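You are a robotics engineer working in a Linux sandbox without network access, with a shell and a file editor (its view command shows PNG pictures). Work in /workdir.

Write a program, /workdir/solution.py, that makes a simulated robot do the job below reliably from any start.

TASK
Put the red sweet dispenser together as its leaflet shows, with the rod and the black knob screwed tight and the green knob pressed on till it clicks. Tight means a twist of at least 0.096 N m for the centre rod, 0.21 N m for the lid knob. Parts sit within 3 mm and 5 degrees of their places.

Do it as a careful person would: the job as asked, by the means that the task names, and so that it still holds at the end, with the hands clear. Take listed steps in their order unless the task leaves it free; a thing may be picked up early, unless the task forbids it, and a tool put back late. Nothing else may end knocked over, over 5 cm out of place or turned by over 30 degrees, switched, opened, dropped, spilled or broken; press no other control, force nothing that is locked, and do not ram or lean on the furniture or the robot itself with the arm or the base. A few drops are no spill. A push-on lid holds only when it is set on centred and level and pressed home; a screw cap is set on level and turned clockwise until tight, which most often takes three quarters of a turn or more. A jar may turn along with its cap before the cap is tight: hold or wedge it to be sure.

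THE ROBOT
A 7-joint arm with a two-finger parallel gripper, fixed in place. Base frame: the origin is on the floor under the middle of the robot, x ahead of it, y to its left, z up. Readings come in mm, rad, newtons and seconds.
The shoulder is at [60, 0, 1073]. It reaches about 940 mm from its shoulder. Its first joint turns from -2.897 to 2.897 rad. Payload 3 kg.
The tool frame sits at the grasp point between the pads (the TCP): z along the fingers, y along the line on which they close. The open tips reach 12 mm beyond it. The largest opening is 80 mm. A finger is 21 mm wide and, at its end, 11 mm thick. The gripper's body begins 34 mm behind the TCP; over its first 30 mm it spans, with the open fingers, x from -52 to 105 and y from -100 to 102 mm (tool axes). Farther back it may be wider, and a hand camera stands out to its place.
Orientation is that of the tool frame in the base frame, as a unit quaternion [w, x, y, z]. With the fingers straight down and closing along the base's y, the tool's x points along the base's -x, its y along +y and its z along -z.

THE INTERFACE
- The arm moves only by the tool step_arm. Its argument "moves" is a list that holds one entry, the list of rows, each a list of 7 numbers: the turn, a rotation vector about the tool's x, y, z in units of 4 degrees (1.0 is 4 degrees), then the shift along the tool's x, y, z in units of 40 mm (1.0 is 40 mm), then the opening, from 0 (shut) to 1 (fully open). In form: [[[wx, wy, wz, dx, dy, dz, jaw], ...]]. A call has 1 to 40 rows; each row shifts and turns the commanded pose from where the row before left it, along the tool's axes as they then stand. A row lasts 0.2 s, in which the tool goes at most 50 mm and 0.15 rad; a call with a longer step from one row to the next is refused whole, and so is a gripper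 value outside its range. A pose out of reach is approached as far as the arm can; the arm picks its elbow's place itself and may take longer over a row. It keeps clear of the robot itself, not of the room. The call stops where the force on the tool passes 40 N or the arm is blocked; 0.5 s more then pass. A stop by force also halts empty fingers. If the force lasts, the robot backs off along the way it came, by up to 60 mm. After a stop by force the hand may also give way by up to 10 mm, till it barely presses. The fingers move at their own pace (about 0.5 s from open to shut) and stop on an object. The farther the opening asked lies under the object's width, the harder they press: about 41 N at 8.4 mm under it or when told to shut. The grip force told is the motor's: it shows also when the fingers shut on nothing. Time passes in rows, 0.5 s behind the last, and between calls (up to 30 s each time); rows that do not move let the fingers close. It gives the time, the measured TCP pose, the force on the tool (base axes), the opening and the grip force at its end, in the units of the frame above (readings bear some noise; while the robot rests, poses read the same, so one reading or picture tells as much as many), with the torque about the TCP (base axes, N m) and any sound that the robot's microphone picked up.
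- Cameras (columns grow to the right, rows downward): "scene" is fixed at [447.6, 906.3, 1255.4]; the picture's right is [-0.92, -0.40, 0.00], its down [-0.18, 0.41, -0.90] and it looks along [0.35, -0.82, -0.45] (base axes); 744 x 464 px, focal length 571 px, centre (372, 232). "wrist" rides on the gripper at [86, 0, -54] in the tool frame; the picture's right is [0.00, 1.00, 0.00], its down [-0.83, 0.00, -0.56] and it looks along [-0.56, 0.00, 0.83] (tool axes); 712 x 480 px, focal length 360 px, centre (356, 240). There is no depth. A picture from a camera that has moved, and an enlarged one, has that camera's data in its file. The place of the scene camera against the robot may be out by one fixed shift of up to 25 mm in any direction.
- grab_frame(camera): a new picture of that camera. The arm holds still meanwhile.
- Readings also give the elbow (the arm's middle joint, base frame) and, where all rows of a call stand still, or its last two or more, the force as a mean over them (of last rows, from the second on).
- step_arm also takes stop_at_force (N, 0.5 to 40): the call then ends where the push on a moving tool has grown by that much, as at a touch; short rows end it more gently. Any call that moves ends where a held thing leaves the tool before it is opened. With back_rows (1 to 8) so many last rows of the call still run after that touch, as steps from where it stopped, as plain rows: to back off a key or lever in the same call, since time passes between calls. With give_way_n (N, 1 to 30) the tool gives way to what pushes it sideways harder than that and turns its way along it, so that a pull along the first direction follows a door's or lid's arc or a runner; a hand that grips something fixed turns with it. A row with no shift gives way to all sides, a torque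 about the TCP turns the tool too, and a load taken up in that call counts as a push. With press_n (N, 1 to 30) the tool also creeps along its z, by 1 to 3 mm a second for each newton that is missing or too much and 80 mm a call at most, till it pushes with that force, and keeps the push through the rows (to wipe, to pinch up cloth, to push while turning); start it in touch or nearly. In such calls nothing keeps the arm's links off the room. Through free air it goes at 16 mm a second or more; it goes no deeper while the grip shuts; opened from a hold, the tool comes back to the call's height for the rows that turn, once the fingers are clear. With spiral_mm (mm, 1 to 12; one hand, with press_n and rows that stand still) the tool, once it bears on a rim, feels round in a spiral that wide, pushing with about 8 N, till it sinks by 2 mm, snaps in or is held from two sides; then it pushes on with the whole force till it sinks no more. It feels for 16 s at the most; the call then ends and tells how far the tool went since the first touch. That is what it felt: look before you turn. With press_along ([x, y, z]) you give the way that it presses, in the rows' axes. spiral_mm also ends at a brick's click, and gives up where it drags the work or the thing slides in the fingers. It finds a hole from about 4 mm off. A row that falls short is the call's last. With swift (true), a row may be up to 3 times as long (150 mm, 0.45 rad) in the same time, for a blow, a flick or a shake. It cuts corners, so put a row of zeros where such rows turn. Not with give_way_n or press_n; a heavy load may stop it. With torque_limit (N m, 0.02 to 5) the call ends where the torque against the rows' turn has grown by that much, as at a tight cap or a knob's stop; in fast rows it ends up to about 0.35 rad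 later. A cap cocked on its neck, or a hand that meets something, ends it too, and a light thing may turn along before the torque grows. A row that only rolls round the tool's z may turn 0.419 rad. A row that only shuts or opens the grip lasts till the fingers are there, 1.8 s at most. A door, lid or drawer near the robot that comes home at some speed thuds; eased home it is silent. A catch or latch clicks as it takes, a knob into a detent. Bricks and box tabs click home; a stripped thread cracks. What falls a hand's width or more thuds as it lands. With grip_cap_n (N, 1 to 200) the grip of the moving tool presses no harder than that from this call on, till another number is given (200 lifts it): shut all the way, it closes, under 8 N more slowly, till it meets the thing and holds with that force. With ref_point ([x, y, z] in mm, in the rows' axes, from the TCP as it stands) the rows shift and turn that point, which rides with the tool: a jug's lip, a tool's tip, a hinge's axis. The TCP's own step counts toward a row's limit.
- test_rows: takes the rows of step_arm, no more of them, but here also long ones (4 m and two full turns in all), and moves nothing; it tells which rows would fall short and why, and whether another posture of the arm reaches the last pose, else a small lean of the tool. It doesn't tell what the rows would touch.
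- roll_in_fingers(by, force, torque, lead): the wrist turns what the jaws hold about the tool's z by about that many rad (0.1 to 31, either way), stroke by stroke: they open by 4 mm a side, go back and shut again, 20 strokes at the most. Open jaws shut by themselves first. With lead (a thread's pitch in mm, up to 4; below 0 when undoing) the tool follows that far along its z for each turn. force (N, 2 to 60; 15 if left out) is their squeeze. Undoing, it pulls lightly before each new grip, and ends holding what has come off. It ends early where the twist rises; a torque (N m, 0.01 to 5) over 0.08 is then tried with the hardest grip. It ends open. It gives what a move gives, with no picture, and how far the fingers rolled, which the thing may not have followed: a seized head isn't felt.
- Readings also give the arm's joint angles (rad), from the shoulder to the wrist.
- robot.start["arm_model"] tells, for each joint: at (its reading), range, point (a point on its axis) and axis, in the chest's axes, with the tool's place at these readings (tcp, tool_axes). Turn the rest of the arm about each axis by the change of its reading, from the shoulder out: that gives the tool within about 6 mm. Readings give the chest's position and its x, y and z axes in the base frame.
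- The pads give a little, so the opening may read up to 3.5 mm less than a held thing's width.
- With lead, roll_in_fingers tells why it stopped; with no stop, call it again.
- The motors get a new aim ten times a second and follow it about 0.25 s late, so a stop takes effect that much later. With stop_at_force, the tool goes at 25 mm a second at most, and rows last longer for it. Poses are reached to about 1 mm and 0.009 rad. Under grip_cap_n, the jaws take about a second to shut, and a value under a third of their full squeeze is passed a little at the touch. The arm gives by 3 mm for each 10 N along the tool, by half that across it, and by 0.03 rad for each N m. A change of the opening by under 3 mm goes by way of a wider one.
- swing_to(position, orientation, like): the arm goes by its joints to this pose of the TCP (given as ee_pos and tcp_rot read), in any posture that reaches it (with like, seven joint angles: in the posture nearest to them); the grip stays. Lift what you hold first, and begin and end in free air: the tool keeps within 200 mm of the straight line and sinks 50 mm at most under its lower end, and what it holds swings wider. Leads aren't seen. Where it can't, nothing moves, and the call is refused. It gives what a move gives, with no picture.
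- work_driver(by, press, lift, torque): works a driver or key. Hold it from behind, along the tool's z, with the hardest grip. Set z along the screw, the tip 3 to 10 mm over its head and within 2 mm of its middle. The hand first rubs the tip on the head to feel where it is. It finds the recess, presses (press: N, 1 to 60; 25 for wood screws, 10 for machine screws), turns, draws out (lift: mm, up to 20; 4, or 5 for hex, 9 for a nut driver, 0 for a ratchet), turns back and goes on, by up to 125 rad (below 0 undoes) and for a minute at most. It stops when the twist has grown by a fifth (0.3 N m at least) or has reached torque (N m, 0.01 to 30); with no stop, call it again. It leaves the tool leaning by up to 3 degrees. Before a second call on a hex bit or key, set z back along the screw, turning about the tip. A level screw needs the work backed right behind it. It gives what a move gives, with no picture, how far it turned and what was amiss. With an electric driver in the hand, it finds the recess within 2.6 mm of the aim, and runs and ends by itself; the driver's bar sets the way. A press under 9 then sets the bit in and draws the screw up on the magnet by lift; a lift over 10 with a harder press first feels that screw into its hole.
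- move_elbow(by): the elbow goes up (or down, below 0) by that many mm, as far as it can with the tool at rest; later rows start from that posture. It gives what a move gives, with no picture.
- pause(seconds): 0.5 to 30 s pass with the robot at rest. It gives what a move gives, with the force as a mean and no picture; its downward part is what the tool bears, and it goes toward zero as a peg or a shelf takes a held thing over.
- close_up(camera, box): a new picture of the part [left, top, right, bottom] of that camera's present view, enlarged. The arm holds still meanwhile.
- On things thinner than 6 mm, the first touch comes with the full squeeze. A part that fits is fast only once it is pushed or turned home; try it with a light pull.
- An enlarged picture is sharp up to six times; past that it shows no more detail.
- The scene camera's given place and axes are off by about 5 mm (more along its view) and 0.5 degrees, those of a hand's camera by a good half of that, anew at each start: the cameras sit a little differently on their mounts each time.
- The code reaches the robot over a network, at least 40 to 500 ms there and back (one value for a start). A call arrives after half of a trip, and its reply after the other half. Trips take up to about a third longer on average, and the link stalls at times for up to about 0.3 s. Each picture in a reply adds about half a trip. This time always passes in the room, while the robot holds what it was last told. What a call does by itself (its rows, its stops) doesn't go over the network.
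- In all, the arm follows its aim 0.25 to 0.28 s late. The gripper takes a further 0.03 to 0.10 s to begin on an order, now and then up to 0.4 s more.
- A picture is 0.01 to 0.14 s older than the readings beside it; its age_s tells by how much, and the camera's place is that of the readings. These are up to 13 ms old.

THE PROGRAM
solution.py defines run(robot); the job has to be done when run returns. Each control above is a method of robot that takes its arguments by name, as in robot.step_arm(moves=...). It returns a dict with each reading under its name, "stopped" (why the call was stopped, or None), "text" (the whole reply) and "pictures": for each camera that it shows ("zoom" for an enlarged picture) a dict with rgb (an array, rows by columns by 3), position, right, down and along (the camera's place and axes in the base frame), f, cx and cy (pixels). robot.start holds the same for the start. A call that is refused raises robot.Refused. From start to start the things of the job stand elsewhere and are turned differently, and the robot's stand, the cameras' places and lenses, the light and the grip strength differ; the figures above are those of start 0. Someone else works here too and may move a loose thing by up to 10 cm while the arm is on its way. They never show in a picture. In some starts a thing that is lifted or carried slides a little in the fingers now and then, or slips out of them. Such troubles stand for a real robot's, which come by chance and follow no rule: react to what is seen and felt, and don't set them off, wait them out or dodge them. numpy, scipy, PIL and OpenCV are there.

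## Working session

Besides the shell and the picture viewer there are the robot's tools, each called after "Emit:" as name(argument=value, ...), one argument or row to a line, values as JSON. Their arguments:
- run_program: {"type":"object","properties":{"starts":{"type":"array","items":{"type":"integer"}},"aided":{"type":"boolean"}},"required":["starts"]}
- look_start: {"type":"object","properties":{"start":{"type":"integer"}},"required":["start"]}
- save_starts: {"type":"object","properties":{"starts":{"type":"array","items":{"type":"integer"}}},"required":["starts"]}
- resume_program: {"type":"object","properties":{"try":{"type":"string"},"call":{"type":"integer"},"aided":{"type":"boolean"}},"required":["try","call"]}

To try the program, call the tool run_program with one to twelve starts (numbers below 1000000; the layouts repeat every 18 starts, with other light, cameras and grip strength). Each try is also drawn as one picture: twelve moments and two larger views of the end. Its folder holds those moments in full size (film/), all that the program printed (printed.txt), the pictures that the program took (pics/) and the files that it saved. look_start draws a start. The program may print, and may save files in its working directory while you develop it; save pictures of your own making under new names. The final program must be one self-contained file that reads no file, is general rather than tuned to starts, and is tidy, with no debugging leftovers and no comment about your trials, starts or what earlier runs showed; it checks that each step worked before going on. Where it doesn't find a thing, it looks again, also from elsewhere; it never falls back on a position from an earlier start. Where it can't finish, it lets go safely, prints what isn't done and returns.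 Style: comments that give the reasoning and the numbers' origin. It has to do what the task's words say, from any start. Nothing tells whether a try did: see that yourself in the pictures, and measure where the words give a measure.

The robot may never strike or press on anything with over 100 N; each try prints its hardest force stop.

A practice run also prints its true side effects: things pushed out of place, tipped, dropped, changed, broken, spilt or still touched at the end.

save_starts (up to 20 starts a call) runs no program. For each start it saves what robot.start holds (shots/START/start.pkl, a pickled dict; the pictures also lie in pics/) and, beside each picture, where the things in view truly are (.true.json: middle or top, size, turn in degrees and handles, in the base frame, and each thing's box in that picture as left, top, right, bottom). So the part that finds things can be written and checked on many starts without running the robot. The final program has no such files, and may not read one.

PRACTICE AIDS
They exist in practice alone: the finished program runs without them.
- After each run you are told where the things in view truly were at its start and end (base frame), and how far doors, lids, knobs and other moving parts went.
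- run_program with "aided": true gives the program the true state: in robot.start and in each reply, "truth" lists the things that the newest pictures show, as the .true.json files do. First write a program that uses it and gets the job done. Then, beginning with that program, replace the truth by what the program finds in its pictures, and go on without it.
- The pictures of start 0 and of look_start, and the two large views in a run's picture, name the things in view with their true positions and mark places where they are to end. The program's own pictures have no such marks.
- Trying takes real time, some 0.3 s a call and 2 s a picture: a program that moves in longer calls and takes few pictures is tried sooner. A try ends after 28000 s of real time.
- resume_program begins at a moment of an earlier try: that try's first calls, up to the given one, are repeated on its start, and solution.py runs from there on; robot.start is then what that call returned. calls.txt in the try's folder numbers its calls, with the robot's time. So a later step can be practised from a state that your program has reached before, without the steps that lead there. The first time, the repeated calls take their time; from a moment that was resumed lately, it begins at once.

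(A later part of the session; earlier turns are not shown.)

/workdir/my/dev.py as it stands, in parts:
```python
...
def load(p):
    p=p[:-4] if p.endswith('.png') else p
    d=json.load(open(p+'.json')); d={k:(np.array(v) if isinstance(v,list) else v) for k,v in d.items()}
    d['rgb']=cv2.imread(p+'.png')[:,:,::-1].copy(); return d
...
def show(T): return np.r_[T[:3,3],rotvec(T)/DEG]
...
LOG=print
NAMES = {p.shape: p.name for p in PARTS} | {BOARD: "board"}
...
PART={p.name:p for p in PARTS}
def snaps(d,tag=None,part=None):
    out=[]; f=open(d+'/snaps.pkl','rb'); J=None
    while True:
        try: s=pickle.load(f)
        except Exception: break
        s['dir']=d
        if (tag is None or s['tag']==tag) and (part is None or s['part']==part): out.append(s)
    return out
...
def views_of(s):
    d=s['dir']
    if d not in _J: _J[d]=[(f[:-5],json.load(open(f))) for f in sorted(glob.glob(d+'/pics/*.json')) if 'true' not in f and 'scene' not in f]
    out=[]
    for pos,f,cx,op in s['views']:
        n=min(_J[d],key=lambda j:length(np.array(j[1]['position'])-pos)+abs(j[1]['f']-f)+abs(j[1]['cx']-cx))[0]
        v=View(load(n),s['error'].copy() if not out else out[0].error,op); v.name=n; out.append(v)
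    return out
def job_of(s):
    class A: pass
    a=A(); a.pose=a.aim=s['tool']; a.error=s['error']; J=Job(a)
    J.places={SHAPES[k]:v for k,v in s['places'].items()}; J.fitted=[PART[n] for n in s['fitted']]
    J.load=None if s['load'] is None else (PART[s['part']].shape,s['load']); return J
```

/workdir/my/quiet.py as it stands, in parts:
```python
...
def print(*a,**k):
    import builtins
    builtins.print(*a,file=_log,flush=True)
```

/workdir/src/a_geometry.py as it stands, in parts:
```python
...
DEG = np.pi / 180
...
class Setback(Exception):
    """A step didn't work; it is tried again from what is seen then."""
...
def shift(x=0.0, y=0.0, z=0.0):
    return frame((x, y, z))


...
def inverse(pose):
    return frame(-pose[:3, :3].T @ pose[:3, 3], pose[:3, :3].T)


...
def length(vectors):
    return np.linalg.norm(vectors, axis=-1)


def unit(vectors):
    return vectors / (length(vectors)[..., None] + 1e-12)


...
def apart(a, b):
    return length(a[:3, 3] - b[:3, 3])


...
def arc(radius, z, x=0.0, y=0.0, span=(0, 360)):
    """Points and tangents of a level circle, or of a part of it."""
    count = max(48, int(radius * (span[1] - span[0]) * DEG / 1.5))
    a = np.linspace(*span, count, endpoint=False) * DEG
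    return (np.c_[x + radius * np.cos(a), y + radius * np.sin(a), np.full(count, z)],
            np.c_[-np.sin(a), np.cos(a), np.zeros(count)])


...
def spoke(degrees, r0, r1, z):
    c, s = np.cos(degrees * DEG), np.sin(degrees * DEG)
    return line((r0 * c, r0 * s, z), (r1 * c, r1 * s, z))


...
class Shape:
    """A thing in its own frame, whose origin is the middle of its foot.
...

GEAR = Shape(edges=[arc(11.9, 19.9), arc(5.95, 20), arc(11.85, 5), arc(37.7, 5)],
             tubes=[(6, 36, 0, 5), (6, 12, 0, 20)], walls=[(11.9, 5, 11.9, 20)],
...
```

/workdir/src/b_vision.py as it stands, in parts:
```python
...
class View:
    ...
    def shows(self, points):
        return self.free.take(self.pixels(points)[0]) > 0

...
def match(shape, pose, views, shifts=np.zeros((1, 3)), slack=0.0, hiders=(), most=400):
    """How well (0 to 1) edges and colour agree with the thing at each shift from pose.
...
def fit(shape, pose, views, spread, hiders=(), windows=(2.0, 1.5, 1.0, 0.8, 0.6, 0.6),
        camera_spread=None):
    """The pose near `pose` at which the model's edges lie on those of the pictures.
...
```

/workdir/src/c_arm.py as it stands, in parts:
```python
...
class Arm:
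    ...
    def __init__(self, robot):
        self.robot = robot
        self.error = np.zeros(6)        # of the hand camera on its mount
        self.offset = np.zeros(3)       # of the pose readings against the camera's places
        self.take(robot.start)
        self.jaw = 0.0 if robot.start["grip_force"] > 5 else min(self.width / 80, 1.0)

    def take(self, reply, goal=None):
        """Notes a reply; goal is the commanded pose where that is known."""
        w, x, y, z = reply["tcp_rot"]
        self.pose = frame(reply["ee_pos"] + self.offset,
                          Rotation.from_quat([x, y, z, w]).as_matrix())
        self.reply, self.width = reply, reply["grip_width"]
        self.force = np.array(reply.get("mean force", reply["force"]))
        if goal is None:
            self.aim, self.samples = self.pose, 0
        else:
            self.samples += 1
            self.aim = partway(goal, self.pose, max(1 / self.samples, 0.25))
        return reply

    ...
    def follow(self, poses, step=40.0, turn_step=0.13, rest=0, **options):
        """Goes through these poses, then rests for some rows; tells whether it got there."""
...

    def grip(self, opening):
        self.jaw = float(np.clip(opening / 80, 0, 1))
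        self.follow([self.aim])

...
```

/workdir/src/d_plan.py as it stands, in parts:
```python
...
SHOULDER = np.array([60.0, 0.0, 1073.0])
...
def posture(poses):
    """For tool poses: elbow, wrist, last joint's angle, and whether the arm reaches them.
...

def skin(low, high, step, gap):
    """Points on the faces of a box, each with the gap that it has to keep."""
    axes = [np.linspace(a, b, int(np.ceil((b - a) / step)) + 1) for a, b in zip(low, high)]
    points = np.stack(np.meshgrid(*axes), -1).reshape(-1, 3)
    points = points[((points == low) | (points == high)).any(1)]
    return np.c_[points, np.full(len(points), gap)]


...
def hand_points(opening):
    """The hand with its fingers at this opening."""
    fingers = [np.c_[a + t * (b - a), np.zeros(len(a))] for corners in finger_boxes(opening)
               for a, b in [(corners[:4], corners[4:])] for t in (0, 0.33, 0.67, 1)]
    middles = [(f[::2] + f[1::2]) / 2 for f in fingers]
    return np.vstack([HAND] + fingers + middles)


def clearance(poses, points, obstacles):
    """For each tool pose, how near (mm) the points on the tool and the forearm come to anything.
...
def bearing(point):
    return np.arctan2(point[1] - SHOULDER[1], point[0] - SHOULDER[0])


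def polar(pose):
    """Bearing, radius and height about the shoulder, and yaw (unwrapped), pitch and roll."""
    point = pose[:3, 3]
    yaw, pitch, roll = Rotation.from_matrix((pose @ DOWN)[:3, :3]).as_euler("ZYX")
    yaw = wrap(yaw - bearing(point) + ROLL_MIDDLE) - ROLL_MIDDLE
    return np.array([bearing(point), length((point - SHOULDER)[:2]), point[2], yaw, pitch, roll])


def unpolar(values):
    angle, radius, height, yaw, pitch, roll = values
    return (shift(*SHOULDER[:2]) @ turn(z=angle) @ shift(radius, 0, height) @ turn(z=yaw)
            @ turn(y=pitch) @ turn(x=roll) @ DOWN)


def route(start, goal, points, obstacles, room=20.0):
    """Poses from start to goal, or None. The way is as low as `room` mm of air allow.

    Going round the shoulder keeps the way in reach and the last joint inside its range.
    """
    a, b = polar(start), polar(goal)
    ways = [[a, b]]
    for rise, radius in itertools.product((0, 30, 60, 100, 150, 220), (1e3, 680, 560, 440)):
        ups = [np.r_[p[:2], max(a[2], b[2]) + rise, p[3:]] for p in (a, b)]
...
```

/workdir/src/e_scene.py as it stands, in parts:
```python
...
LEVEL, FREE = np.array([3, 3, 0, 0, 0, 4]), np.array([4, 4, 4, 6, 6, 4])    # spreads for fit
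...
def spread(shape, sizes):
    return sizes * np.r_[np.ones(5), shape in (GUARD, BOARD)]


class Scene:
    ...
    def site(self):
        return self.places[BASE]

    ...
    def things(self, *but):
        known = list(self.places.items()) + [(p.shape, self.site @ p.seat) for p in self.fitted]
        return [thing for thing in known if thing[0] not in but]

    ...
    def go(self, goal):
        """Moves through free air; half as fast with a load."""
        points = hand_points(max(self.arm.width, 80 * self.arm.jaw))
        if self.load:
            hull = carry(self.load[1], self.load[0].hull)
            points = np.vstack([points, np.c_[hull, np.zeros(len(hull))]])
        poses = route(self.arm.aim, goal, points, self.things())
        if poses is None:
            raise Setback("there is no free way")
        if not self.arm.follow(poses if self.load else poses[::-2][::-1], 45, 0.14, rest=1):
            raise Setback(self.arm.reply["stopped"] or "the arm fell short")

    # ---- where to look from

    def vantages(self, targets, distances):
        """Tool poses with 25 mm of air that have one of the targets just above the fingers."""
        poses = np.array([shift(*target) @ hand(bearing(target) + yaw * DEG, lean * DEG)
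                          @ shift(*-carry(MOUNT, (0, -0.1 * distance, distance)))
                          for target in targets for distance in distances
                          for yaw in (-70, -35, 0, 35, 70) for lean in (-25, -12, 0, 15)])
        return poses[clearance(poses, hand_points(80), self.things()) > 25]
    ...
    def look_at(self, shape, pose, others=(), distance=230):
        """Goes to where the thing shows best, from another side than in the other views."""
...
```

```bash
cd /workdir && wc -l runs/013_*/log.txt runs/01[456]_*/log.txt; grep -v "noted\|in hand\|free \[" runs/013_start1/log.txt | cut -c1-230 | sed -n 1,200p
```

```text
  169 runs/013_start1/log.txt
   81 runs/013_start14/log.txt
   59 runs/013_start15/log.txt
   95 runs/013_start2/log.txt
   90 runs/013_start3/log.txt
  165 runs/013_start4/log.txt
   27 runs/013_start8/log.txt
   98 runs/013_start9/log.txt
    0 runs/014_start8/log.txt
   51 runs/015_start8/log.txt
   27 runs/015_start9/log.txt
   30 runs/016_start8/log.txt
  892 total
calibrated [633.41 54.46 740.49 0. 0. 0.05] [-2.18 0.03 -1.69] [ 0.14 -0.05 -0.2 ] [0.86 0.78 0.83 0.79 0.86]
furniture [ 86.42 -18.13 0. 0. 0. 0. ] [158.68 -28.98 4.91 -0.24 29.91 1. ]
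inspect gear 0.95 0.82 [ -41.87 -270.27 0. 0. 0. -0.05]
grip 0.5800528159494702 [-22.09 573.9 758.49 2.09 0. 0. ]
last look 0.87 [-0.15 0.29 0. 0. 0. 0. ] ('true', array([ 0.4, 0.6, -0.5]), [76.0, 76.0, 20.0])
gripped 22.3 33.6 [-0.1 0.12 -0.27] [-0.03 -0.99 0.78 0.04 0.23 0.04]
 site 0.76 0.76 [-0.21 0.09 0.05]
 lowered [ 0.14 0.46 101.69] [-1.3 -0.3 -0.7] True
 press 8 {} [ 0.04 0.06 66.09] [-1.15 -0.06 2.6 ] None []
 site 0.74 0.74 [-0.3 -0.05 0.02]
seated gear [0.77] [0.77] [ 0.66 0.23 -0.68 -0.13 0.19 0. ] 116.0
 site 0.84 0.84 [ 0.46 0.37 -0.06]
 site 0.77 0.77 [ 0.12 0.11 -0.14]
seated2 [0.72] [ 1.09 0.49 64.38 0.16 0.14 -0. ] ('true', array([ 0.9, 0.6, -0.2]), [76.0, 76.0, 20.0])
inspect wheel 0.92 0.93 [-66.92 339.09 0. 0. 0. -0.06]
grip 0.0384740697696542 [ 37.88 640.8 767.49 2.12 -0. 0. ]
last look 0.92 [-0.27 -0.76 0. 0. 0. 0. ] ('true', array([-0.5, 1.3, -0.5]), [90.0, 90.0, 26.0])
gripped 35.0 33.0 [-0.03 -0.11 0.11] [-0.05 -0.66 1.36 0.36 0.01 0.01]
 site 0.73 0.73 [0.31 0.13 0.03]
 lowered [ 0.06 -0.93 71.28] [ 0.1 -0.4 0.6] True
 site 0.79 0.79 [ 0.13 -0.13 0. ]
seated wheel [0.9] [0.95] [ 1.08 -0.77 -1.5 0.04 -0.03 -0. ] 159.3
 site 0.89 0.89 [ 0.56 0.25 -0.04]
 site 0.82 0.82 [ 0.25 0.11 -0.06]
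seated2 [0.74] [ 0.89 -0.78 69.27 0. -0.17 0. ] ('true', array([-0.2, -0.3, -0.2]), [90.0, 90.0, 26.0])
inspect guard 0.96 0.95 [-154.67 179.26 0. -0. -0. -151.75]
grip 0.3229533658400859 [ 29.15 479.05 756.49 -0.83 -0. 0. ]
last look 0.97 [-0.24 0.15 0. 0. 0. -0.03] ('true', array([-0.2, 1. , -1. ]), [95.0, 72.0, 15.0])
gripped 46.8 33.0 [ 0.02 0.12 -0.19] [ 0.08 0.4 -0.36 0.03 -0.11 -0.2 ]
 site 0.85 0.85 [0.23 0.26 0.23]
 lowered [-0.36 0.45 87.71] [-0.8 -0.2 0.3] True
 site 0.72 0.72 [0.24 0.32 0.09]
seated guard [0.96] [0.96] [-0.74 0.27 0.12 -0.05 0.22 -0.37] 204.2
 site 0.89 0.89 [-0.01 0.03 -0.16]
 site 0.82 0.82 [-0. 0.01 -0.17]
seated2 [0.96] [-0.94 0.25 87.4 0.07 0.31 -0.39] ('true', array([-1.5, 0.4, -0.5]), [95.0, 72.0, 15.0])
inspect rod 0.91 0.76 [ 79.21 -294.36 12. 0. 0. -0.15]
grip 0.5346807077982738 [-20.13 696. 849.49 0.13 0. 0. ]
last look 0.8 [-1.71 0.86 0. 0. 0. 0. ] ('true', array([ 0.2, 0.7, -0.2]), [18.0, 18.0, 128.0])
gripped 17.2 33.1 [-0.08 -0.07 -0.01] [-0.21 0.33 -0.24 0.11 -0.02 -0.19]
 site 0.58 0.58 [0.09 0.01 0.34]
 lowered [ 1.11 0.26 110.55] [ 2.3 1.4 -1.6] True
 press 4 {} [ 1.32 0.08 110.55] [2.08 1.3 3.3 ] None []
 stroke 4.779999999999999 [ 0.2 0.85 109.85] [-0.7 2.4 2.2] None [-0.03, -0.03, -0.01]
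 pull [ 0.23 1. 109.85] [ 0.6 -0.2 -0.3] stopped in row 9: the force on the tool changed by as much as was asked; the commanded pose now lies on the row's line, as far along as the tool got
 roll [ 0.38 0.1 203.49 -0.9 -0.13 -94.36] None ['fingers rolled: 19.024', 'strokes: 7']
 roll [ 0.78 0.7 201.49 -1.23 -0.68 -114.64] None ['fingers rolled: 12.584', 'strokes: 7']
 [115 roll_in_fingers] the twist at the wrist rose to the torque asked for ['fingers rolled: 3.91', 'strokes: 6']
 roll [ 0.78 0.4 200.89 -0.23 1.15 21.05] the twist at the wrist rose to the torque asked for ['fingers rolled: 3.91', 'strokes: 6']
 site 0.84 0.84 [-0.17 0.12 -0.06]
seated rod [0.78] [0.81] [ 0.39 0.13 -0.87 0.05 -0.09 0. ] 443.9
 site 0.91 0.91 [ 0.15 -0.26 0.09]
 site 0.89 0.89 [ 0.06 -0.11 0.13]
seated2 [0.86] [ 0.29 0.01 103.16 0.02 -0.08 -0. ] ('true', array([-0.3, 0.3, -0.2]), [18.0, 18.0, 128.0])
inspect drum 0.8 0.75 [201.84 304.52 0. 0. 0. -0.09]
grip 0.9462357171762487 [ 28.35 841.89 848.81 11.65 -15. -0. ]
last look 0.66 [-0.34 0.02 0. 0. 0. 0. ] ('true', array([-0.3, 0.4, -0.5]), [108.0, 108.0, 110.0])
gripped 3.4 32.8 [-0.01 -0.57 0.2 ] [-0.33 0.51 0.21 0.14 -0.12 0.11]
 site 0.41 0.41 [-0.3 0.27 0.09]
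 site 0.39 0.39 [-0.07 0.01 0.21]
 lowered [ 0.84 -0.39 92.73] [-0.1 0.8 2.4] False
 site 0.30 0.30 [-0.17 0.17 0.26]
seated drum [0.82] [0.82] [ 0.61 0.2 0.06 -0.02 -0.28 0. ] 491.0
 site 0.46 0.46 [0.33 0.08 0.01]
 site 0.40 0.40 [0.23 0.14 0.04]
seated2 [0.87] [ 0.4 0.34 94.54 0. -0.16 0. ] ('true', array([-0.3, 1.3, 1. ]), [108.0, 108.0, 110.0])
inspect lid 0.97 0.96 [ 19.81 168.07 0. 0. 0. -0.09]
grip 0.041956425354764584 [ 20.6 633.34 763.49 19.4 0. 0. ]
last look 0.96 [ 0.35 -0.67 0. 0. 0. 0. ] ('true', array([-0.2, 0.8, -0.5]), [118.0, 118.0, 24.0])
gripped 38.2 33.1 [ 0.3 -0.06 0.68] [-0.17 -1.19 -0.29 0.36 0.01 0.23]
 site 0.46 0.46 [-0.18 -0.15 0.1 ]
 lowered [ 0.29 -0.27 222.58] [ 0.2 -0.5 -0.4] True
 press 8 {} [ 0.25 -0.49 199.78] [-1.55 0.29 3.33] None []
 site 0.54 0.54 [-0.12 -0.22 0.15]
seated lid [0.91] [0.94] [ 0.48 -0.65 -1.17 0.01 -0.01 0. ] 537.9
 site 0.73 0.73 [ 0.81 0.39 -0.09]
 site 0.66 0.66 [ 0.13 0.03 -0.21]
seated2 [0.94] [ 0.81 -0.52 198.61 -0.03 -0.06 -0. ] ('true', array([ 0.8, 0.5, -0.5]), [118.0, 118.0, 24.0])
inspect black knob 0.88 0.85 [ 71.82 -385.24 0. 0. 0. -0.24]
grip 2.7291147112250105 [-27.07 726.14 756.13 -62.93 -10. 0. ]
last look 0.61 [-0.6 2.29 0. 0. 0. 0. ] ('true', array([ 0. , -1.9, -0.5]), [30.0, 30.0, 20.0])
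SETBACK black knob the fingers met something 48.0
inspect black knob 0.82 0.66 [ 71.78 -385.44 0. 0. 0. -0.23]
grip 2.7384565227911493 [-27.08 726.2 756.13 -62.91 -10. 0. ]
last look 0.6 [0.1 2.16 0. 0. 0. 0. ] ('true', array([-0.7, -1.5, -0.5]), [30.0, 30.0, 20.0])
gripped 28.7 33.1 [ 0. 0.13 -0.13] [ 0.53 0.89 0.06 0.24 0.02 -0.1 ]
 site 0.26 0.26 [0.13 0.6 0. ]
 site 0.43 0.43 [0.19 0.59 0. ]
 lowered [ 0.1 -0.06 227.79] [-0.3 0.1 1.6] False
 press 4 {} [ 0.2 -0.06 227.69] [-0.45 -0.07 3.57] None []
 stroke 5.013 [ 0.45 -0.35 227.72] [-0.6 -0.9 3. ] None [-0.05, -0.02, 0.02]
 pull [ 0.42 -0.29 230.6 ] [-0.6 0.6 -0.3] None
 roll [ 0.38 0.52 238.44 0.13 0.13 -88.29] None ['fingers rolled: 15.708', 'strokes: 6']
 roll [ 0.27 0.02 237.64 -0.26 -0.39 -100.46] None ['fingers rolled: 19.024', 'strokes: 7']
 [203 roll_in_fingers] it turns too hard, or the strokes slip, at about 0.15 N m ['fingers rolled: 6.562', 'strokes: 9']
 roll [ 0.08 1.02 237.74 -0.12 0.23 33.48] it turns too hard, or the strokes slip, at about 0.15 N m ['fingers rolled: 6.562', 'strokes: 9']
 site 0.57 0.57 [-0.13 0.75 -0. ]
seated black knob [0.] [0.] [ 0.08 -0.22 -0.15 0.08 -0.15 -0. ] 821.5
 site 0.72 0.72 [ 0.41 0.14 -0.01]
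 site 0.66 0.66 [ 0.14 -0.05 -0.06]
seated2 [0.] [ 0.82 0.41 222.53 -2.04 0.59 -0. ] ('true', array([ 0.9, 48.7, -9.5]), [30.0, 30.0, 20.0])
inspect green knob 0.98 0.95 [ 10.65 -379.05 -3.78 -0.65 -0.75 -0.23]
grip 2.794723674548131 [-28.94 668.48 756.6 -51.29 -20.76 0.68]
last look 0.96 [-1.02 -1.88 -0.01 0. 0. 0. ] ('true', array([-1.1, 3.5, 3.3]), [34.0, 34.0, 24.0])
gripped 32.5 32.9 [-0.07 0.1 0.01] [-0.17 -0.07 -0.42 0.01 -0.08 0.07]
 site 0.72 0.72 [ 0.13 -0.16 0.16]
 [223 step_arm] stopped in row 16: the force on the tool changed by as much as was asked; the commanded pose now lies on the row's line, as far along as the tool got ['heard: snap']
 lowered [ -0.16 -93.23 57.86] [-1.3 1.1 -0.1] True
 press 8 {} [ -0.19 -93.1 57.85] [-2.53 1.11 7.35] None []
 press 14 {} [ -0.09 -93.05 57.85] [-5.33 3.35 13.78] None []
 press 20 {} [ -0.05 -93.02 57.84] [-7.25 3.25 19.34] None []
 press 26 {} [ 0.02 -93.05 57.75] [-9.38 3.36 25.06] None []
 [228 step_arm] stopped in row 2: the force on the tool changed by as much as was asked; the commanded pose now lies on the row's line, as far along as the tool got ['heard: pop']
 pull [ -0.03 -93.25 57.65] [0.2 0.2 0.3] stopped in row 2: the force on the tool changed by as much as was asked; the commanded pose now lies on the row's line, as far along as the tool got
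 site 0.60 0.60 [0.26 0.18 0.39]
seated green knob [0.77] [0.96] [-0.57 -0.98 -1.56 0.21 0.08 0. ] 878.7
SETBACK green knob there is no free way 79.7
SETBACK green knob it isn't to be seen 79.7
SETBACK green knob it isn't to be seen 79.7
```

```bash
cd /workdir && python3 - <<'E'
s=open('src/a_geometry.py').read()
i=s.index('GEAR = Shape(')
s=s[:i]+'''# The parts' edges are rounded off, so they show about 1 mm inside the parts' full heights.
GEAR = Shape(edges=[arc(12, 18.7), arc(5.9, 19.3), arc(12, 4.3), arc(37.8, 3.8)],
             tubes=[(6, 37.5, 0, 3.8), (6, 12, 0, 19)], walls=[(12, 4.5, 12, 18.7)],
             colour="yellow", core=[arc(30, 3), arc(18, 3)])
WHEEL = Shape(edges=[arc(18, 24.9), arc(12.5, 25.4), arc(44.8, 12.9), arc(44.8, 0.3)],
              tubes=[(12.5, 44.8, 0.3, 13), (12.5, 18, 0.3, 25)], walls=[(17.9, 14, 17.9, 24.9)],
              colour="white", core=[arc(43, 12), arc(15.2, 24)])
# The guard's plate spans 240 degrees; in its place the gap faces +x.
GUARD = Shape(edges=[arc(23.9, 13.5), arc(18.6, 14.2), arc(48.2, 2, span=(60, 300)),
                     spoke(60, 25, 48, 2), spoke(300, 25, 48, 2)],
              tubes=[(18.6, 48, 0, 2.2), (18.6, 24, 0, 13.8)], walls=[(24, 3, 24, 13.5)],
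              colour="blue", core=[arc(38, 2, span=(66, 294)), arc(21.3, 13)])
ROD = Shape(edges=[arc(8.9, 98.9), arc(9, 0), arc(3, 126.8)],
            tubes=[(0, 9, 0, 99), (0, 3.9, 99, 126), (0, 3, 99, 127)],
            walls=[(9, 0, 9, 99), (3.95, 100, 3.95, 126)])
# Of the clear drum, mainly a frosted band at each end shows.
DRUM = Shape(edges=[arc(50.65, z) for z in (0.3, 3.3, 106.4, 109.4)]
             + [arc(53.8, z) for z in (-0.5, 3.1, 106, 108.8)],
             tubes=[(50.7, 54, 0, 110)], opaque=[(50.7, 53.8, 0, 3), (50.7, 53.8, 106.3, 109)])
LID = Shape(edges=[arc(19.5, 22.9), arc(4.4, 23.4), arc(58.8, 8.8), arc(58.8, 0.2)],
            tubes=[(0, 58.8, 0, 9), (0, 19.5, 0, 23.1)], walls=[(19.5, 10, 19.5, 22.9)],
            colour="red", core=[arc(50, 8), arc(30, 8)])
BLACK_KNOB = Shape(edges=[arc(15, 18.2), arc(15, 0.5)], tubes=[(0, 15, 0.5, 18.4)],
                   walls=[(14.9, 1, 14.9, 18)], colour="black", core=[arc(10, 15), arc(10, 6)])
GREEN_KNOB = Shape(edges=[arc(17, 22.5), arc(17, 0.6)], tubes=[(0, 17, 0.6, 22.7)],
                   walls=[(16.8, 1, 16.8, 22)], colour="green", core=[arc(12, 19), arc(12, 8)])
CUP = Shape(edges=[arc(27.4, 33.3), arc(25.8, 33.8), arc(24.9, 0)],
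            tubes=[(25.5, 26, 0, 33.4), (0, 24.9, 0, 2)], walls=[(25.1, 0, 27.4, 33.3)])

'''
open('src/a_geometry.py','w').write(s)
E
cat > my/t20.py <<'E'
exec(open('/workdir/my/dev.py').read())
for name in sys.argv[1].split(','):
  part=PART[name]; shape=part.shape
  for d in sys.argv[2:]:
    first=None
    for s in snaps(d,part=name):
        if s['tag']=='last look': first=None; ll=s
        if s['tag']!='load': continue
        v=views_of(s)[0]
        if first is None:
            held=inverse(s['tool'])@s['pose']
        pose=s['tool']@held
        near=fit(shape,pose,[v],spread(shape,FREE/2),windows=(1.5,1.2,1,.8,.6,.6,.5))
        h=inverse(s['tool'])@near
        dd=lambda a,b: np.r_[a[:3,3]-b[:3,3], np.cross(b[:3,2],a[:3,2])/DEG].round(1)
        if first is None: first=h
        print(name,d[5:],'%.2f %.2f'%(match(shape,pose,[v],slack=.5)[0],match(shape,near,[v],slack=.5)[0]),dd(h,held),'' if first is h else dd(h,first))
E
export OMP_NUM_THREADS=1 OPENBLAS_NUM_THREADS=1; timeout 550 python3 -u my/t20.py "gear,wheel,guard,rod,drum,lid,black knob,green knob,cup" runs/013_start{1,2,3,4,9,14,15}
```

```text
gear 013_start1 0.81 0.82 [-0.  -0.2 -0.3  0.1 -0.1  0. ] 
gear 013_start1 0.79 0.79 [-0.  -0.2 -0.2  0.1 -0.   0. ] [-0. -0.  0.  0.  0.  0.]
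gear 013_start2 0.80 0.81 [-1.1  0.  -0.1  0.1 -0.3  0. ] 
gear 013_start2 0.70 0.73 [-0.9  0.  -0.2  0.2 -0.   0. ] [ 0.2  0.  -0.1  0.   0.2 -0. ]
gear 013_start3 0.80 0.77 [-0.6 -0.  -0.2 -0.1 -0.3  0. ] 
gear 013_start3 0.77 0.73 [-0.3 -0.  -0.3 -0.1  0.  -0. ] [ 0.3 -0.  -0.1 -0.   0.3 -0. ]
gear 013_start4 0.80 0.80 [-0.9 -0.  -0.2  0.1 -0.3  0. ] 
gear 013_start4 0.75 0.73 [-0.7  0.  -0.4 -0.  -0.   0. ] [ 0.3  0.  -0.2 -0.1  0.2 -0. ]
gear 013_start9 0.82 0.81 [-0.5 -0.1 -0.2 -0.  -0.  -0. ] 
gear 013_start9 0.76 0.79 [-0.4 -0.1 -0.3  0.  -0.  -0. ] [ 0.  -0.  -0.   0.1  0.  -0. ]
gear 013_start14 0.51 0.52 [-0.8 -0.2  0.4 -0.2 -1.6  0. ] 
gear 013_start14 0.53 0.54 [-0.3 -0.2  0.   0.3 -1.   0. ] [ 0.5 -0.  -0.3  0.6  0.6  0. ]
gear 013_start15 0.72 0.78 [-0.8 -0.  -0.1  0.1 -0.1  0. ] 
gear 013_start15 0.70 0.74 [-0.7 -0.  -0.2  0.1 -0.2  0. ] [ 0.  -0.  -0.1  0.1 -0.   0. ]
wheel 013_start1 0.92 0.92 [-0.1 -0.2 -0.1 -0.1 -0.2  0. ] 
wheel 013_start1 0.92 0.92 [ 0.1 -0.2 -0.2 -0.1 -0.   0. ] [ 0.2  0.  -0.1 -0.   0.2 -0. ]
wheel 013_start2 0.88 0.94 [-0.4  0.  -0.7 -0.  -0.3  0. ] 
wheel 013_start2 0.88 0.92 [-0.2  0.1 -0.7 -0.   0.2 -0. ] [ 0.3  0.   0.  -0.   0.4 -0. ]
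wheel 013_start3 0.93 0.94 [-0.2 -0.   0.4 -0.1 -0.3 -0. ] 
wheel 013_start3 0.91 0.93 [-0.  -0.   0.4 -0.2 -0.2 -0. ] [ 0.2  0.  -0.1 -0.1  0.1  0. ]
wheel 013_start4 0.93 0.93 [ 0.   0.   0.1 -0.1 -0.1 -0. ] 
wheel 013_start4 0.93 0.93 [ 0.2  0.   0.1 -0.  -0.  -0. ] [ 0.1 -0.  -0.1  0.1  0.1  0. ]
wheel 013_start4 0.93 0.93 [ 0.2  0.   0.1 -0.  -0.  -0. ] [ 0.1 -0.  -0.1  0.   0.1  0. ]
wheel 013_start9 0.92 0.94 [-0.6 -0.1 -0.1  0.  -0.3  0. ] 
wheel 013_start9 0.92 0.93 [-0.5 -0.1 -0.1 -0.  -0.1  0. ] [ 0.1  0.  -0.1 -0.   0.1 -0. ]
wheel 013_start14 0.94 0.94 [ 0.  -0.2 -0.1  0.1 -0.3  0. ] 
wheel 013_start14 0.91 0.92 [ 0.2 -0.1 -0.2  0.  -0.1  0. ] [ 0.2  0.1 -0.1 -0.1  0.2 -0. ]
wheel 013_start15 0.93 0.93 [-0.3 -0.   0.1 -0.1 -0.2  0. ] 
wheel 013_start15 0.92 0.92 [-0.2  0.   0.  -0.1 -0.1  0. ] [ 0.1  0.  -0.1 -0.   0.1 -0. ]
guard 013_start1 0.88 0.95 [-0.6 -0.2 -0.6  0.  -0.1 -0. ] 
guard 013_start1 0.62 0.77 [-0.7 -0.2 -0.6 -0.1 -0.1  0. ] [-0.1 -0.  -0.  -0.1 -0.1  0. ]
guard 013_start2 0.92 0.92 [-0.2  0.   0.1  0.3 -0.1  0. ] 
guard 013_start2 0.95 0.94 [ 0.1 -0.  -0.1  0.3  0.1  0. ] [ 0.3 -0.  -0.2  0.   0.1  0. ]
guard 013_start3 0.86 0.82 [-0.5 -0.1 -0.3  0.2 -0.   0. ] 
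guard 013_start3 0.93 0.94 [-0.3 -0.1 -0.4  0.3  0.   0. ] [ 0.1  0.  -0.1  0.   0.1  0. ]
guard 013_start4 0.94 0.86 [-0.6 -0.  -0.1  0.1 -2.2 -0. ] 
guard 013_start4 0.95 0.86 [-0.5 -0.  -0.1  0.  -2.1 -0. ] [ 0.1  0.  -0.1 -0.1  0.1 -0. ]
guard 013_start9 0.88 0.88 [-0.1 -0.  -0.2 -0.1 -0.3 -0. ] 
guard 013_start9 0.85 0.87 [ 0.  -0.  -0.2 -0.  -0.1 -0. ] [ 0.1 -0.  -0.   0.   0.2  0. ]
guard 013_start14 0.91 0.95 [-0.4 -0.  -0.4 -0.2 -0.1 -0. ] 
guard 013_start14 0.75 0.81 [-0.3 -0.1 -0.4 -0.  -0.1 -0. ] [ 0.1 -0.  -0.   0.2  0.   0. ]
guard 013_start15 0.95 0.86 [-1.   0.   0.4  0.  -2.2 -0. ] 
guard 013_start15 0.78 0.89 [-1.2  0.   0.8 -0.1 -3.5 -0. ] [-0.2  0.   0.4 -0.1 -1.3 -0. ]
guard 013_start15 0.81 0.96 [-1.1  0.   0.8 -0.4 -3.4 -0. ] [-0.   0.   0.4 -0.4 -1.3 -0. ]
rod 013_start1 0.66 0.75 [-0.7 -0.7  0.1  0.4  0.3 -0. ] 
rod 013_start1 0.68 0.72 [-0.9 -0.4  0.9  0.2  0.2 -0. ] [-0.1  0.3  0.8 -0.2 -0.1  0. ]
rod 013_start2 0.70 0.75 [ 0.6 -0.7  0.2  0.4  1.4 -0. ] 
rod 013_start2 0.69 0.78 [-0.8 -0.4  0.6  0.1  0.7 -0. ] [-1.4  0.3  0.4 -0.2 -0.7  0. ]
rod 013_start3 0.58 0.63 [-1.5  0.4  0.7 -0.2 -0.1  0. ] 
rod 013_start3 0.68 0.72 [-0.8  0.2  0.8 -0.2  0.5  0. ] [ 0.6 -0.1  0.   0.   0.6 -0. ]
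rod 013_start4 0.75 0.78 [-1.1  0.8  1.  -0.4  0.6 -0. ] 
rod 013_start4 0.74 0.82 [-1.2  0.4  0.5 -0.2  0.1 -0. ] [-0.1 -0.3 -0.5  0.2 -0.5  0. ]
rod 013_start9 0.64 0.66 [-1.5  0.3  1.1 -0.2 -0.1 -0. ] 
rod 013_start14 0.61 0.69 [-1.3 -0.   0.5 -0.1  0.4 -0. ] 
rod 013_start14 0.68 0.72 [-0.6  0.   0.7 -0.1  0.6 -0. ] [ 0.7  0.1  0.2 -0.1  0.2  0. ]
drum 013_start1 0.60 0.71 [-1.   0.5  0.   0.  -0.3 -0. ] 
drum 013_start1 0.60 0.61 [-0.1  0.1  0.   0.1 -0.1 -0. ] [ 0.9 -0.4 -0.   0.   0.1 -0. ]
drum 013_start1 0.59 0.62 [-0.2  0.6  0.2 -0.2 -0.1  0. ] [ 0.8  0.2  0.2 -0.2  0.1  0.1]
drum 013_start2 0.62 0.78 [-0.9 -0.9  0.  -0.  -0.1  0. ] 
drum 013_start2 0.62 0.63 [-0.2 -0.   0.   0.  -0.3 -0. ] [ 0.7  0.9  0.   0.  -0.1 -0. ]
drum 013_start3 0.74 0.77 [-0.1 -0.3 -0.3 -0.2 -0.2 -0. ] 
drum 013_start3 0.82 0.86 [-0.2 -0.7 -0.1 -0.  -0.2 -0. ] [-0.1 -0.3  0.2  0.2  0.   0. ]
drum 013_start4 0.48 0.63 [-0.2  0.8 -0.5 -0.4 -0.2 -0. ] 
drum 013_start4 0.66 0.70 [ 0.3  0.7 -0.5 -0.4 -0.  -0. ] [ 0.6 -0.1  0.   0.   0.2 -0. ]
drum 013_start14 0.68 0.72 [ 0.6  0.3  0.2 -0.1  0.2  0. ] 
lid 013_start1 0.95 0.97 [-0.5 -0.2 -0.3 -0.3 -0.3  0. ] 
lid 013_start1 0.91 0.94 [-0.6 -0.1 -0.2 -0.4 -0.3  0. ] [-0.   0.   0.1 -0.1  0.  -0. ]
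lid 013_start4 0.95 0.96 [-0.4 -0.   0.   0.  -0.1  0. ] 
lid 013_start4 0.94 0.95 [-0.4 -0.1  0.   0.  -0.1 -0. ] [ 0.  -0.  -0.  -0.   0.1 -0. ]
black knob 013_start1 0.61 0.55 [-0.5 -0.1 -0.3 -0.2 -0.5  0. ] 
black knob 013_start1 0.83 0.85 [-0.6 -0.2 -0.1 -0.  -0.3  0. ] [-0.1 -0.1  0.2  0.2  0.1 -0. ]
black knob 013_start1 0.82 0.82 [-0.4 -0.2 -0.2 -0.1 -0.3  0. ] [ 0.  -0.1  0.1  0.2  0.2 -0. ]
black knob 013_start4 0.58 0.71 [-1.  -0.  -0.2 -0.   0.3 -0. ] 
black knob 013_start4 0.66 0.80 [-0.6  0.1 -0.2 -0.2  0.2 -0. ] [ 0.4  0.1 -0.  -0.2 -0.1  0. ]
black knob 013_start4 0.67 0.83 [-0.5  0.  -0.3 -0.   0.4 -0. ] [ 0.5  0.  -0.2 -0.   0.   0. ]
green knob 013_start1 0.61 0.62 [ 0.4 -0.2 -0.3 -0.1  1.5  0. ] 
green knob 013_start1 0.53 0.58 [-0.5  0.2  0.4  0.5  1.2 -0.2] [-0.9  0.4  0.7  0.6 -0.3 -0.2]
green knob 013_start4 0.84 0.86 [-1.1 -0.3  0.  -0.1 -1.3  0. ] 
green knob 013_start4 0.91 0.93 [-0.5 -0.   0.1  0.  -1.4 -0. ] [ 0.6  0.3  0.1  0.1 -0.2 -0.1]
cup 013_start4 0.78 0.70 [-0.3  0.1  0.5 -0.1 -0.3  0.1] 
```

```bash
cd /workdir && python3 - <<'E'
s=open('src/c_arm.py').read()
s=s.replace('''        self.offset = np.zeros(3)       # of the pose readings against the camera's places
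''','''        self.offset = np.zeros(3)       # of the pose readings against the camera's places
        self.heard = ""
''')
s=s.replace('''        self.force = np.array(reply.get("mean force", reply["force"]))
''','''        self.force = np.array(reply.get("mean force", reply["force"]))
        self.heard += "".join(text for text in reply["text"].splitlines() if text.startswith("heard"))
''')
s=s.replace('''    def grip(self, opening):''','''    def swing_to(self, pose, joints):
        """Goes to the pose by the joints, into the posture nearest to the given one."""
        x, y, z, w = Rotation.from_matrix(pose[:3, :3]).as_quat()
        reply = self.robot.swing_to(position=(pose[:3, 3] - self.offset).tolist(),
                                    orientation=[w, x, y, z], like=joints.tolist())
        self.take(reply, None if reply["stopped"] else pose)
        return not reply["stopped"]

    def grip(self, opening):''')
open('src/c_arm.py','w').write(s)

s=open('src/d_plan.py').read()
s=s.replace('''def skin(low''','''def joints(pose):
    """About the joint angles of the elbow-up posture; 14.6 and 26.7 degrees are the links' cranks."""
    elbow, wrist, roll, _ = (values[0] for values in posture(pose[None]))
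    out, upper = unit((wrist - SHOULDER) * (1, 1, 0)), unit(elbow - SHOULDER)
    lift = np.arctan2(upper @ out, upper[2]) - 14.6 * DEG
    bend = np.arccos(upper @ unit(wrist - elbow)) + 26.7 * DEG
    lean = np.arctan2(pose[:3, 2] @ out, -pose[2, 2])
    return np.array([bearing(wrist), lift, 0, bend, 0, np.pi - lift - bend - lean, roll])


def skin(low''')
i=s.index('def route(')
s=s[:i]+'''def hops(corners):
    """The way through these polar corners as short hops, each a list of poses 20 mm apart.

    A hop by the joints bulges by about 6 mm over 130 mm of reach or height, and
    hardly at all in bearing and yaw.
    """
    found = []
    for p, q in zip(corners, corners[1:]):
        count = int(np.ceil(length((q - p) * (150, 1, 1, 50, 250, 250)) / 130))
        steps = int(np.ceil(length((q - p) * (max(p[1], q[1]), 1, 1, 170, 250, 250)) / 20 / max(count, 1)))
        found += [[unpolar(p + (q - p) * (k + (i + 1) / steps) / count) for i in range(steps)]
                  for k in range(count)]
    return found


def route(start, goal, points, obstacles, room=20.0):
    """Hops from start to goal, each with its least clearance, or None.

    The way is as low as `room` mm of air allow. Going round the shoulder keeps
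    it in reach and the last joint inside its range.
    """
    a, b = polar(start), polar(goal)
    ways = [[a, b]]
    for rise, radius in itertools.product((0, 30, 60, 100, 150, 220), (1e3, 680, 560, 440)):
        ups = [np.r_[p[:2], max(a[2], b[2]) + rise, p[3:]] for p in (a, b)]
        ins = [np.r_[p[0], min(p[1], radius), p[2:]] for p in ups]
        ways += [[a, ups[0], *ins, ups[1], b], [a, *ins, b]][:1 + (radius < max(a[1], b[1]))]
    at_ends = clearance([start, goal], points, obstacles)
    best, best_shortfall = None, np.inf
    for way in map(hops, ways):
        if not way:
            return []
        poses = np.vstack(way)
        # Near the two ends there can't be more room than they have themselves.
        ends = np.min([c - 2 + 0.2 * length(poses[:, :3, 3] - end[:3, 3])
                       for c, end in zip(at_ends, (start, goal))], 0)
        found = clearance(poses, points, obstacles)
        shortfall = (np.minimum(ends, room) - found).max()
        if shortfall < best_shortfall and (found > np.minimum(ends, 3)).all():
            least = np.minimum(found, np.r_[at_ends[0], found[:-1]])
            least = np.minimum.reduceat(least, np.cumsum([0] + [len(hop) for hop in way[:-1]]))
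            best, best_shortfall = list(zip(way, least)), shortfall
            if shortfall <= 0:
                break
    return best

'''
open('src/d_plan.py','w').write(s)

s=open('src/e_scene.py').read()
i=s.index('        poses = route(self.arm.aim'); j=s.index('    # ---- where to look from')
s=s[:i]+'''        way = route(self.arm.aim, goal, points, self.things())
        if way is None:
            raise Setback("there is no free way")
        for poses, room in way:
            # Rows run straight, but let the elbow wander till a joint meets its end.
            # So where there is room the arm goes by its joints, into a known posture.
            try:
                arrived = room > 15 and self.arm.swing_to(poses[-1], joints(poses[-1]))
            except self.arm.robot.Refused:
                LOG("  swing refused", polar(poses[-1]))
                room = 0
            if room <= 15:
                arrived = self.arm.follow(poses, 45, 0.14, rest=1)
            if not arrived:
                raise Setback(self.arm.reply["stopped"] or "the arm fell short")

'''+s[j:]
s=s.replace('"""Moves through free air; half as fast with a load."""','"""Moves through free air."""')
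open('src/e_scene.py','w').write(s)
E
cat > my/t21.py <<'E'
exec(open('/workdir/my/dev.py').read())
s=snaps('runs/013_start1','seated','green knob')[0]; J=job_of(s); J.places.pop(GREEN_KNOB); J.fitted.append(PART['green knob'])
J.arm.width=80; J.arm.jaw=1
print(polar(J.arm.aim)/(DEG,1,1,DEG,DEG,DEG), clearance([J.arm.aim],hand_points(80),J.things()), show(inverse(J.site)@J.arm.aim))
def go(goal):
    print('goal',polar(goal)/(DEG,1,1,DEG,DEG,DEG)); w=route(J.arm.aim,goal,hand_points(80),J.things()); print(w and [(len(p),round(r)) for p,r in w])
    for z in range(0,200,20): print(z,[ (NAMES.get(o[0],'?'),clearance([shift(z=z)@J.arm.aim],hand_points(80),[o]).round()[0]) for o in J.things() if clearance([shift(z=z)@J.arm.aim],hand_points(80),[o])[0]<20])
J.go=go
J.look_at(GREEN_KNOB,J.site@PART['green knob'].seat,views_of(s))
E
timeout 200 python3 -u my/t21.py
```

```text
[ -3.44 574.78 867.36  93.43 -21.65   0.28] [0.89] [  -0.55  -89.89  126.87 -114.91  116.08   22.25]
goal [ -6.59 566.32 970.28  72.77  -0.     0.  ]
None
0 [('drum', 1.0), ('lid', 1.0)]
20 [('drum', 5.0), ('lid', -1.0)]
40 [('lid', 17.0)]
60 []
80 []
100 []
120 []
140 []
160 []
180 []
```

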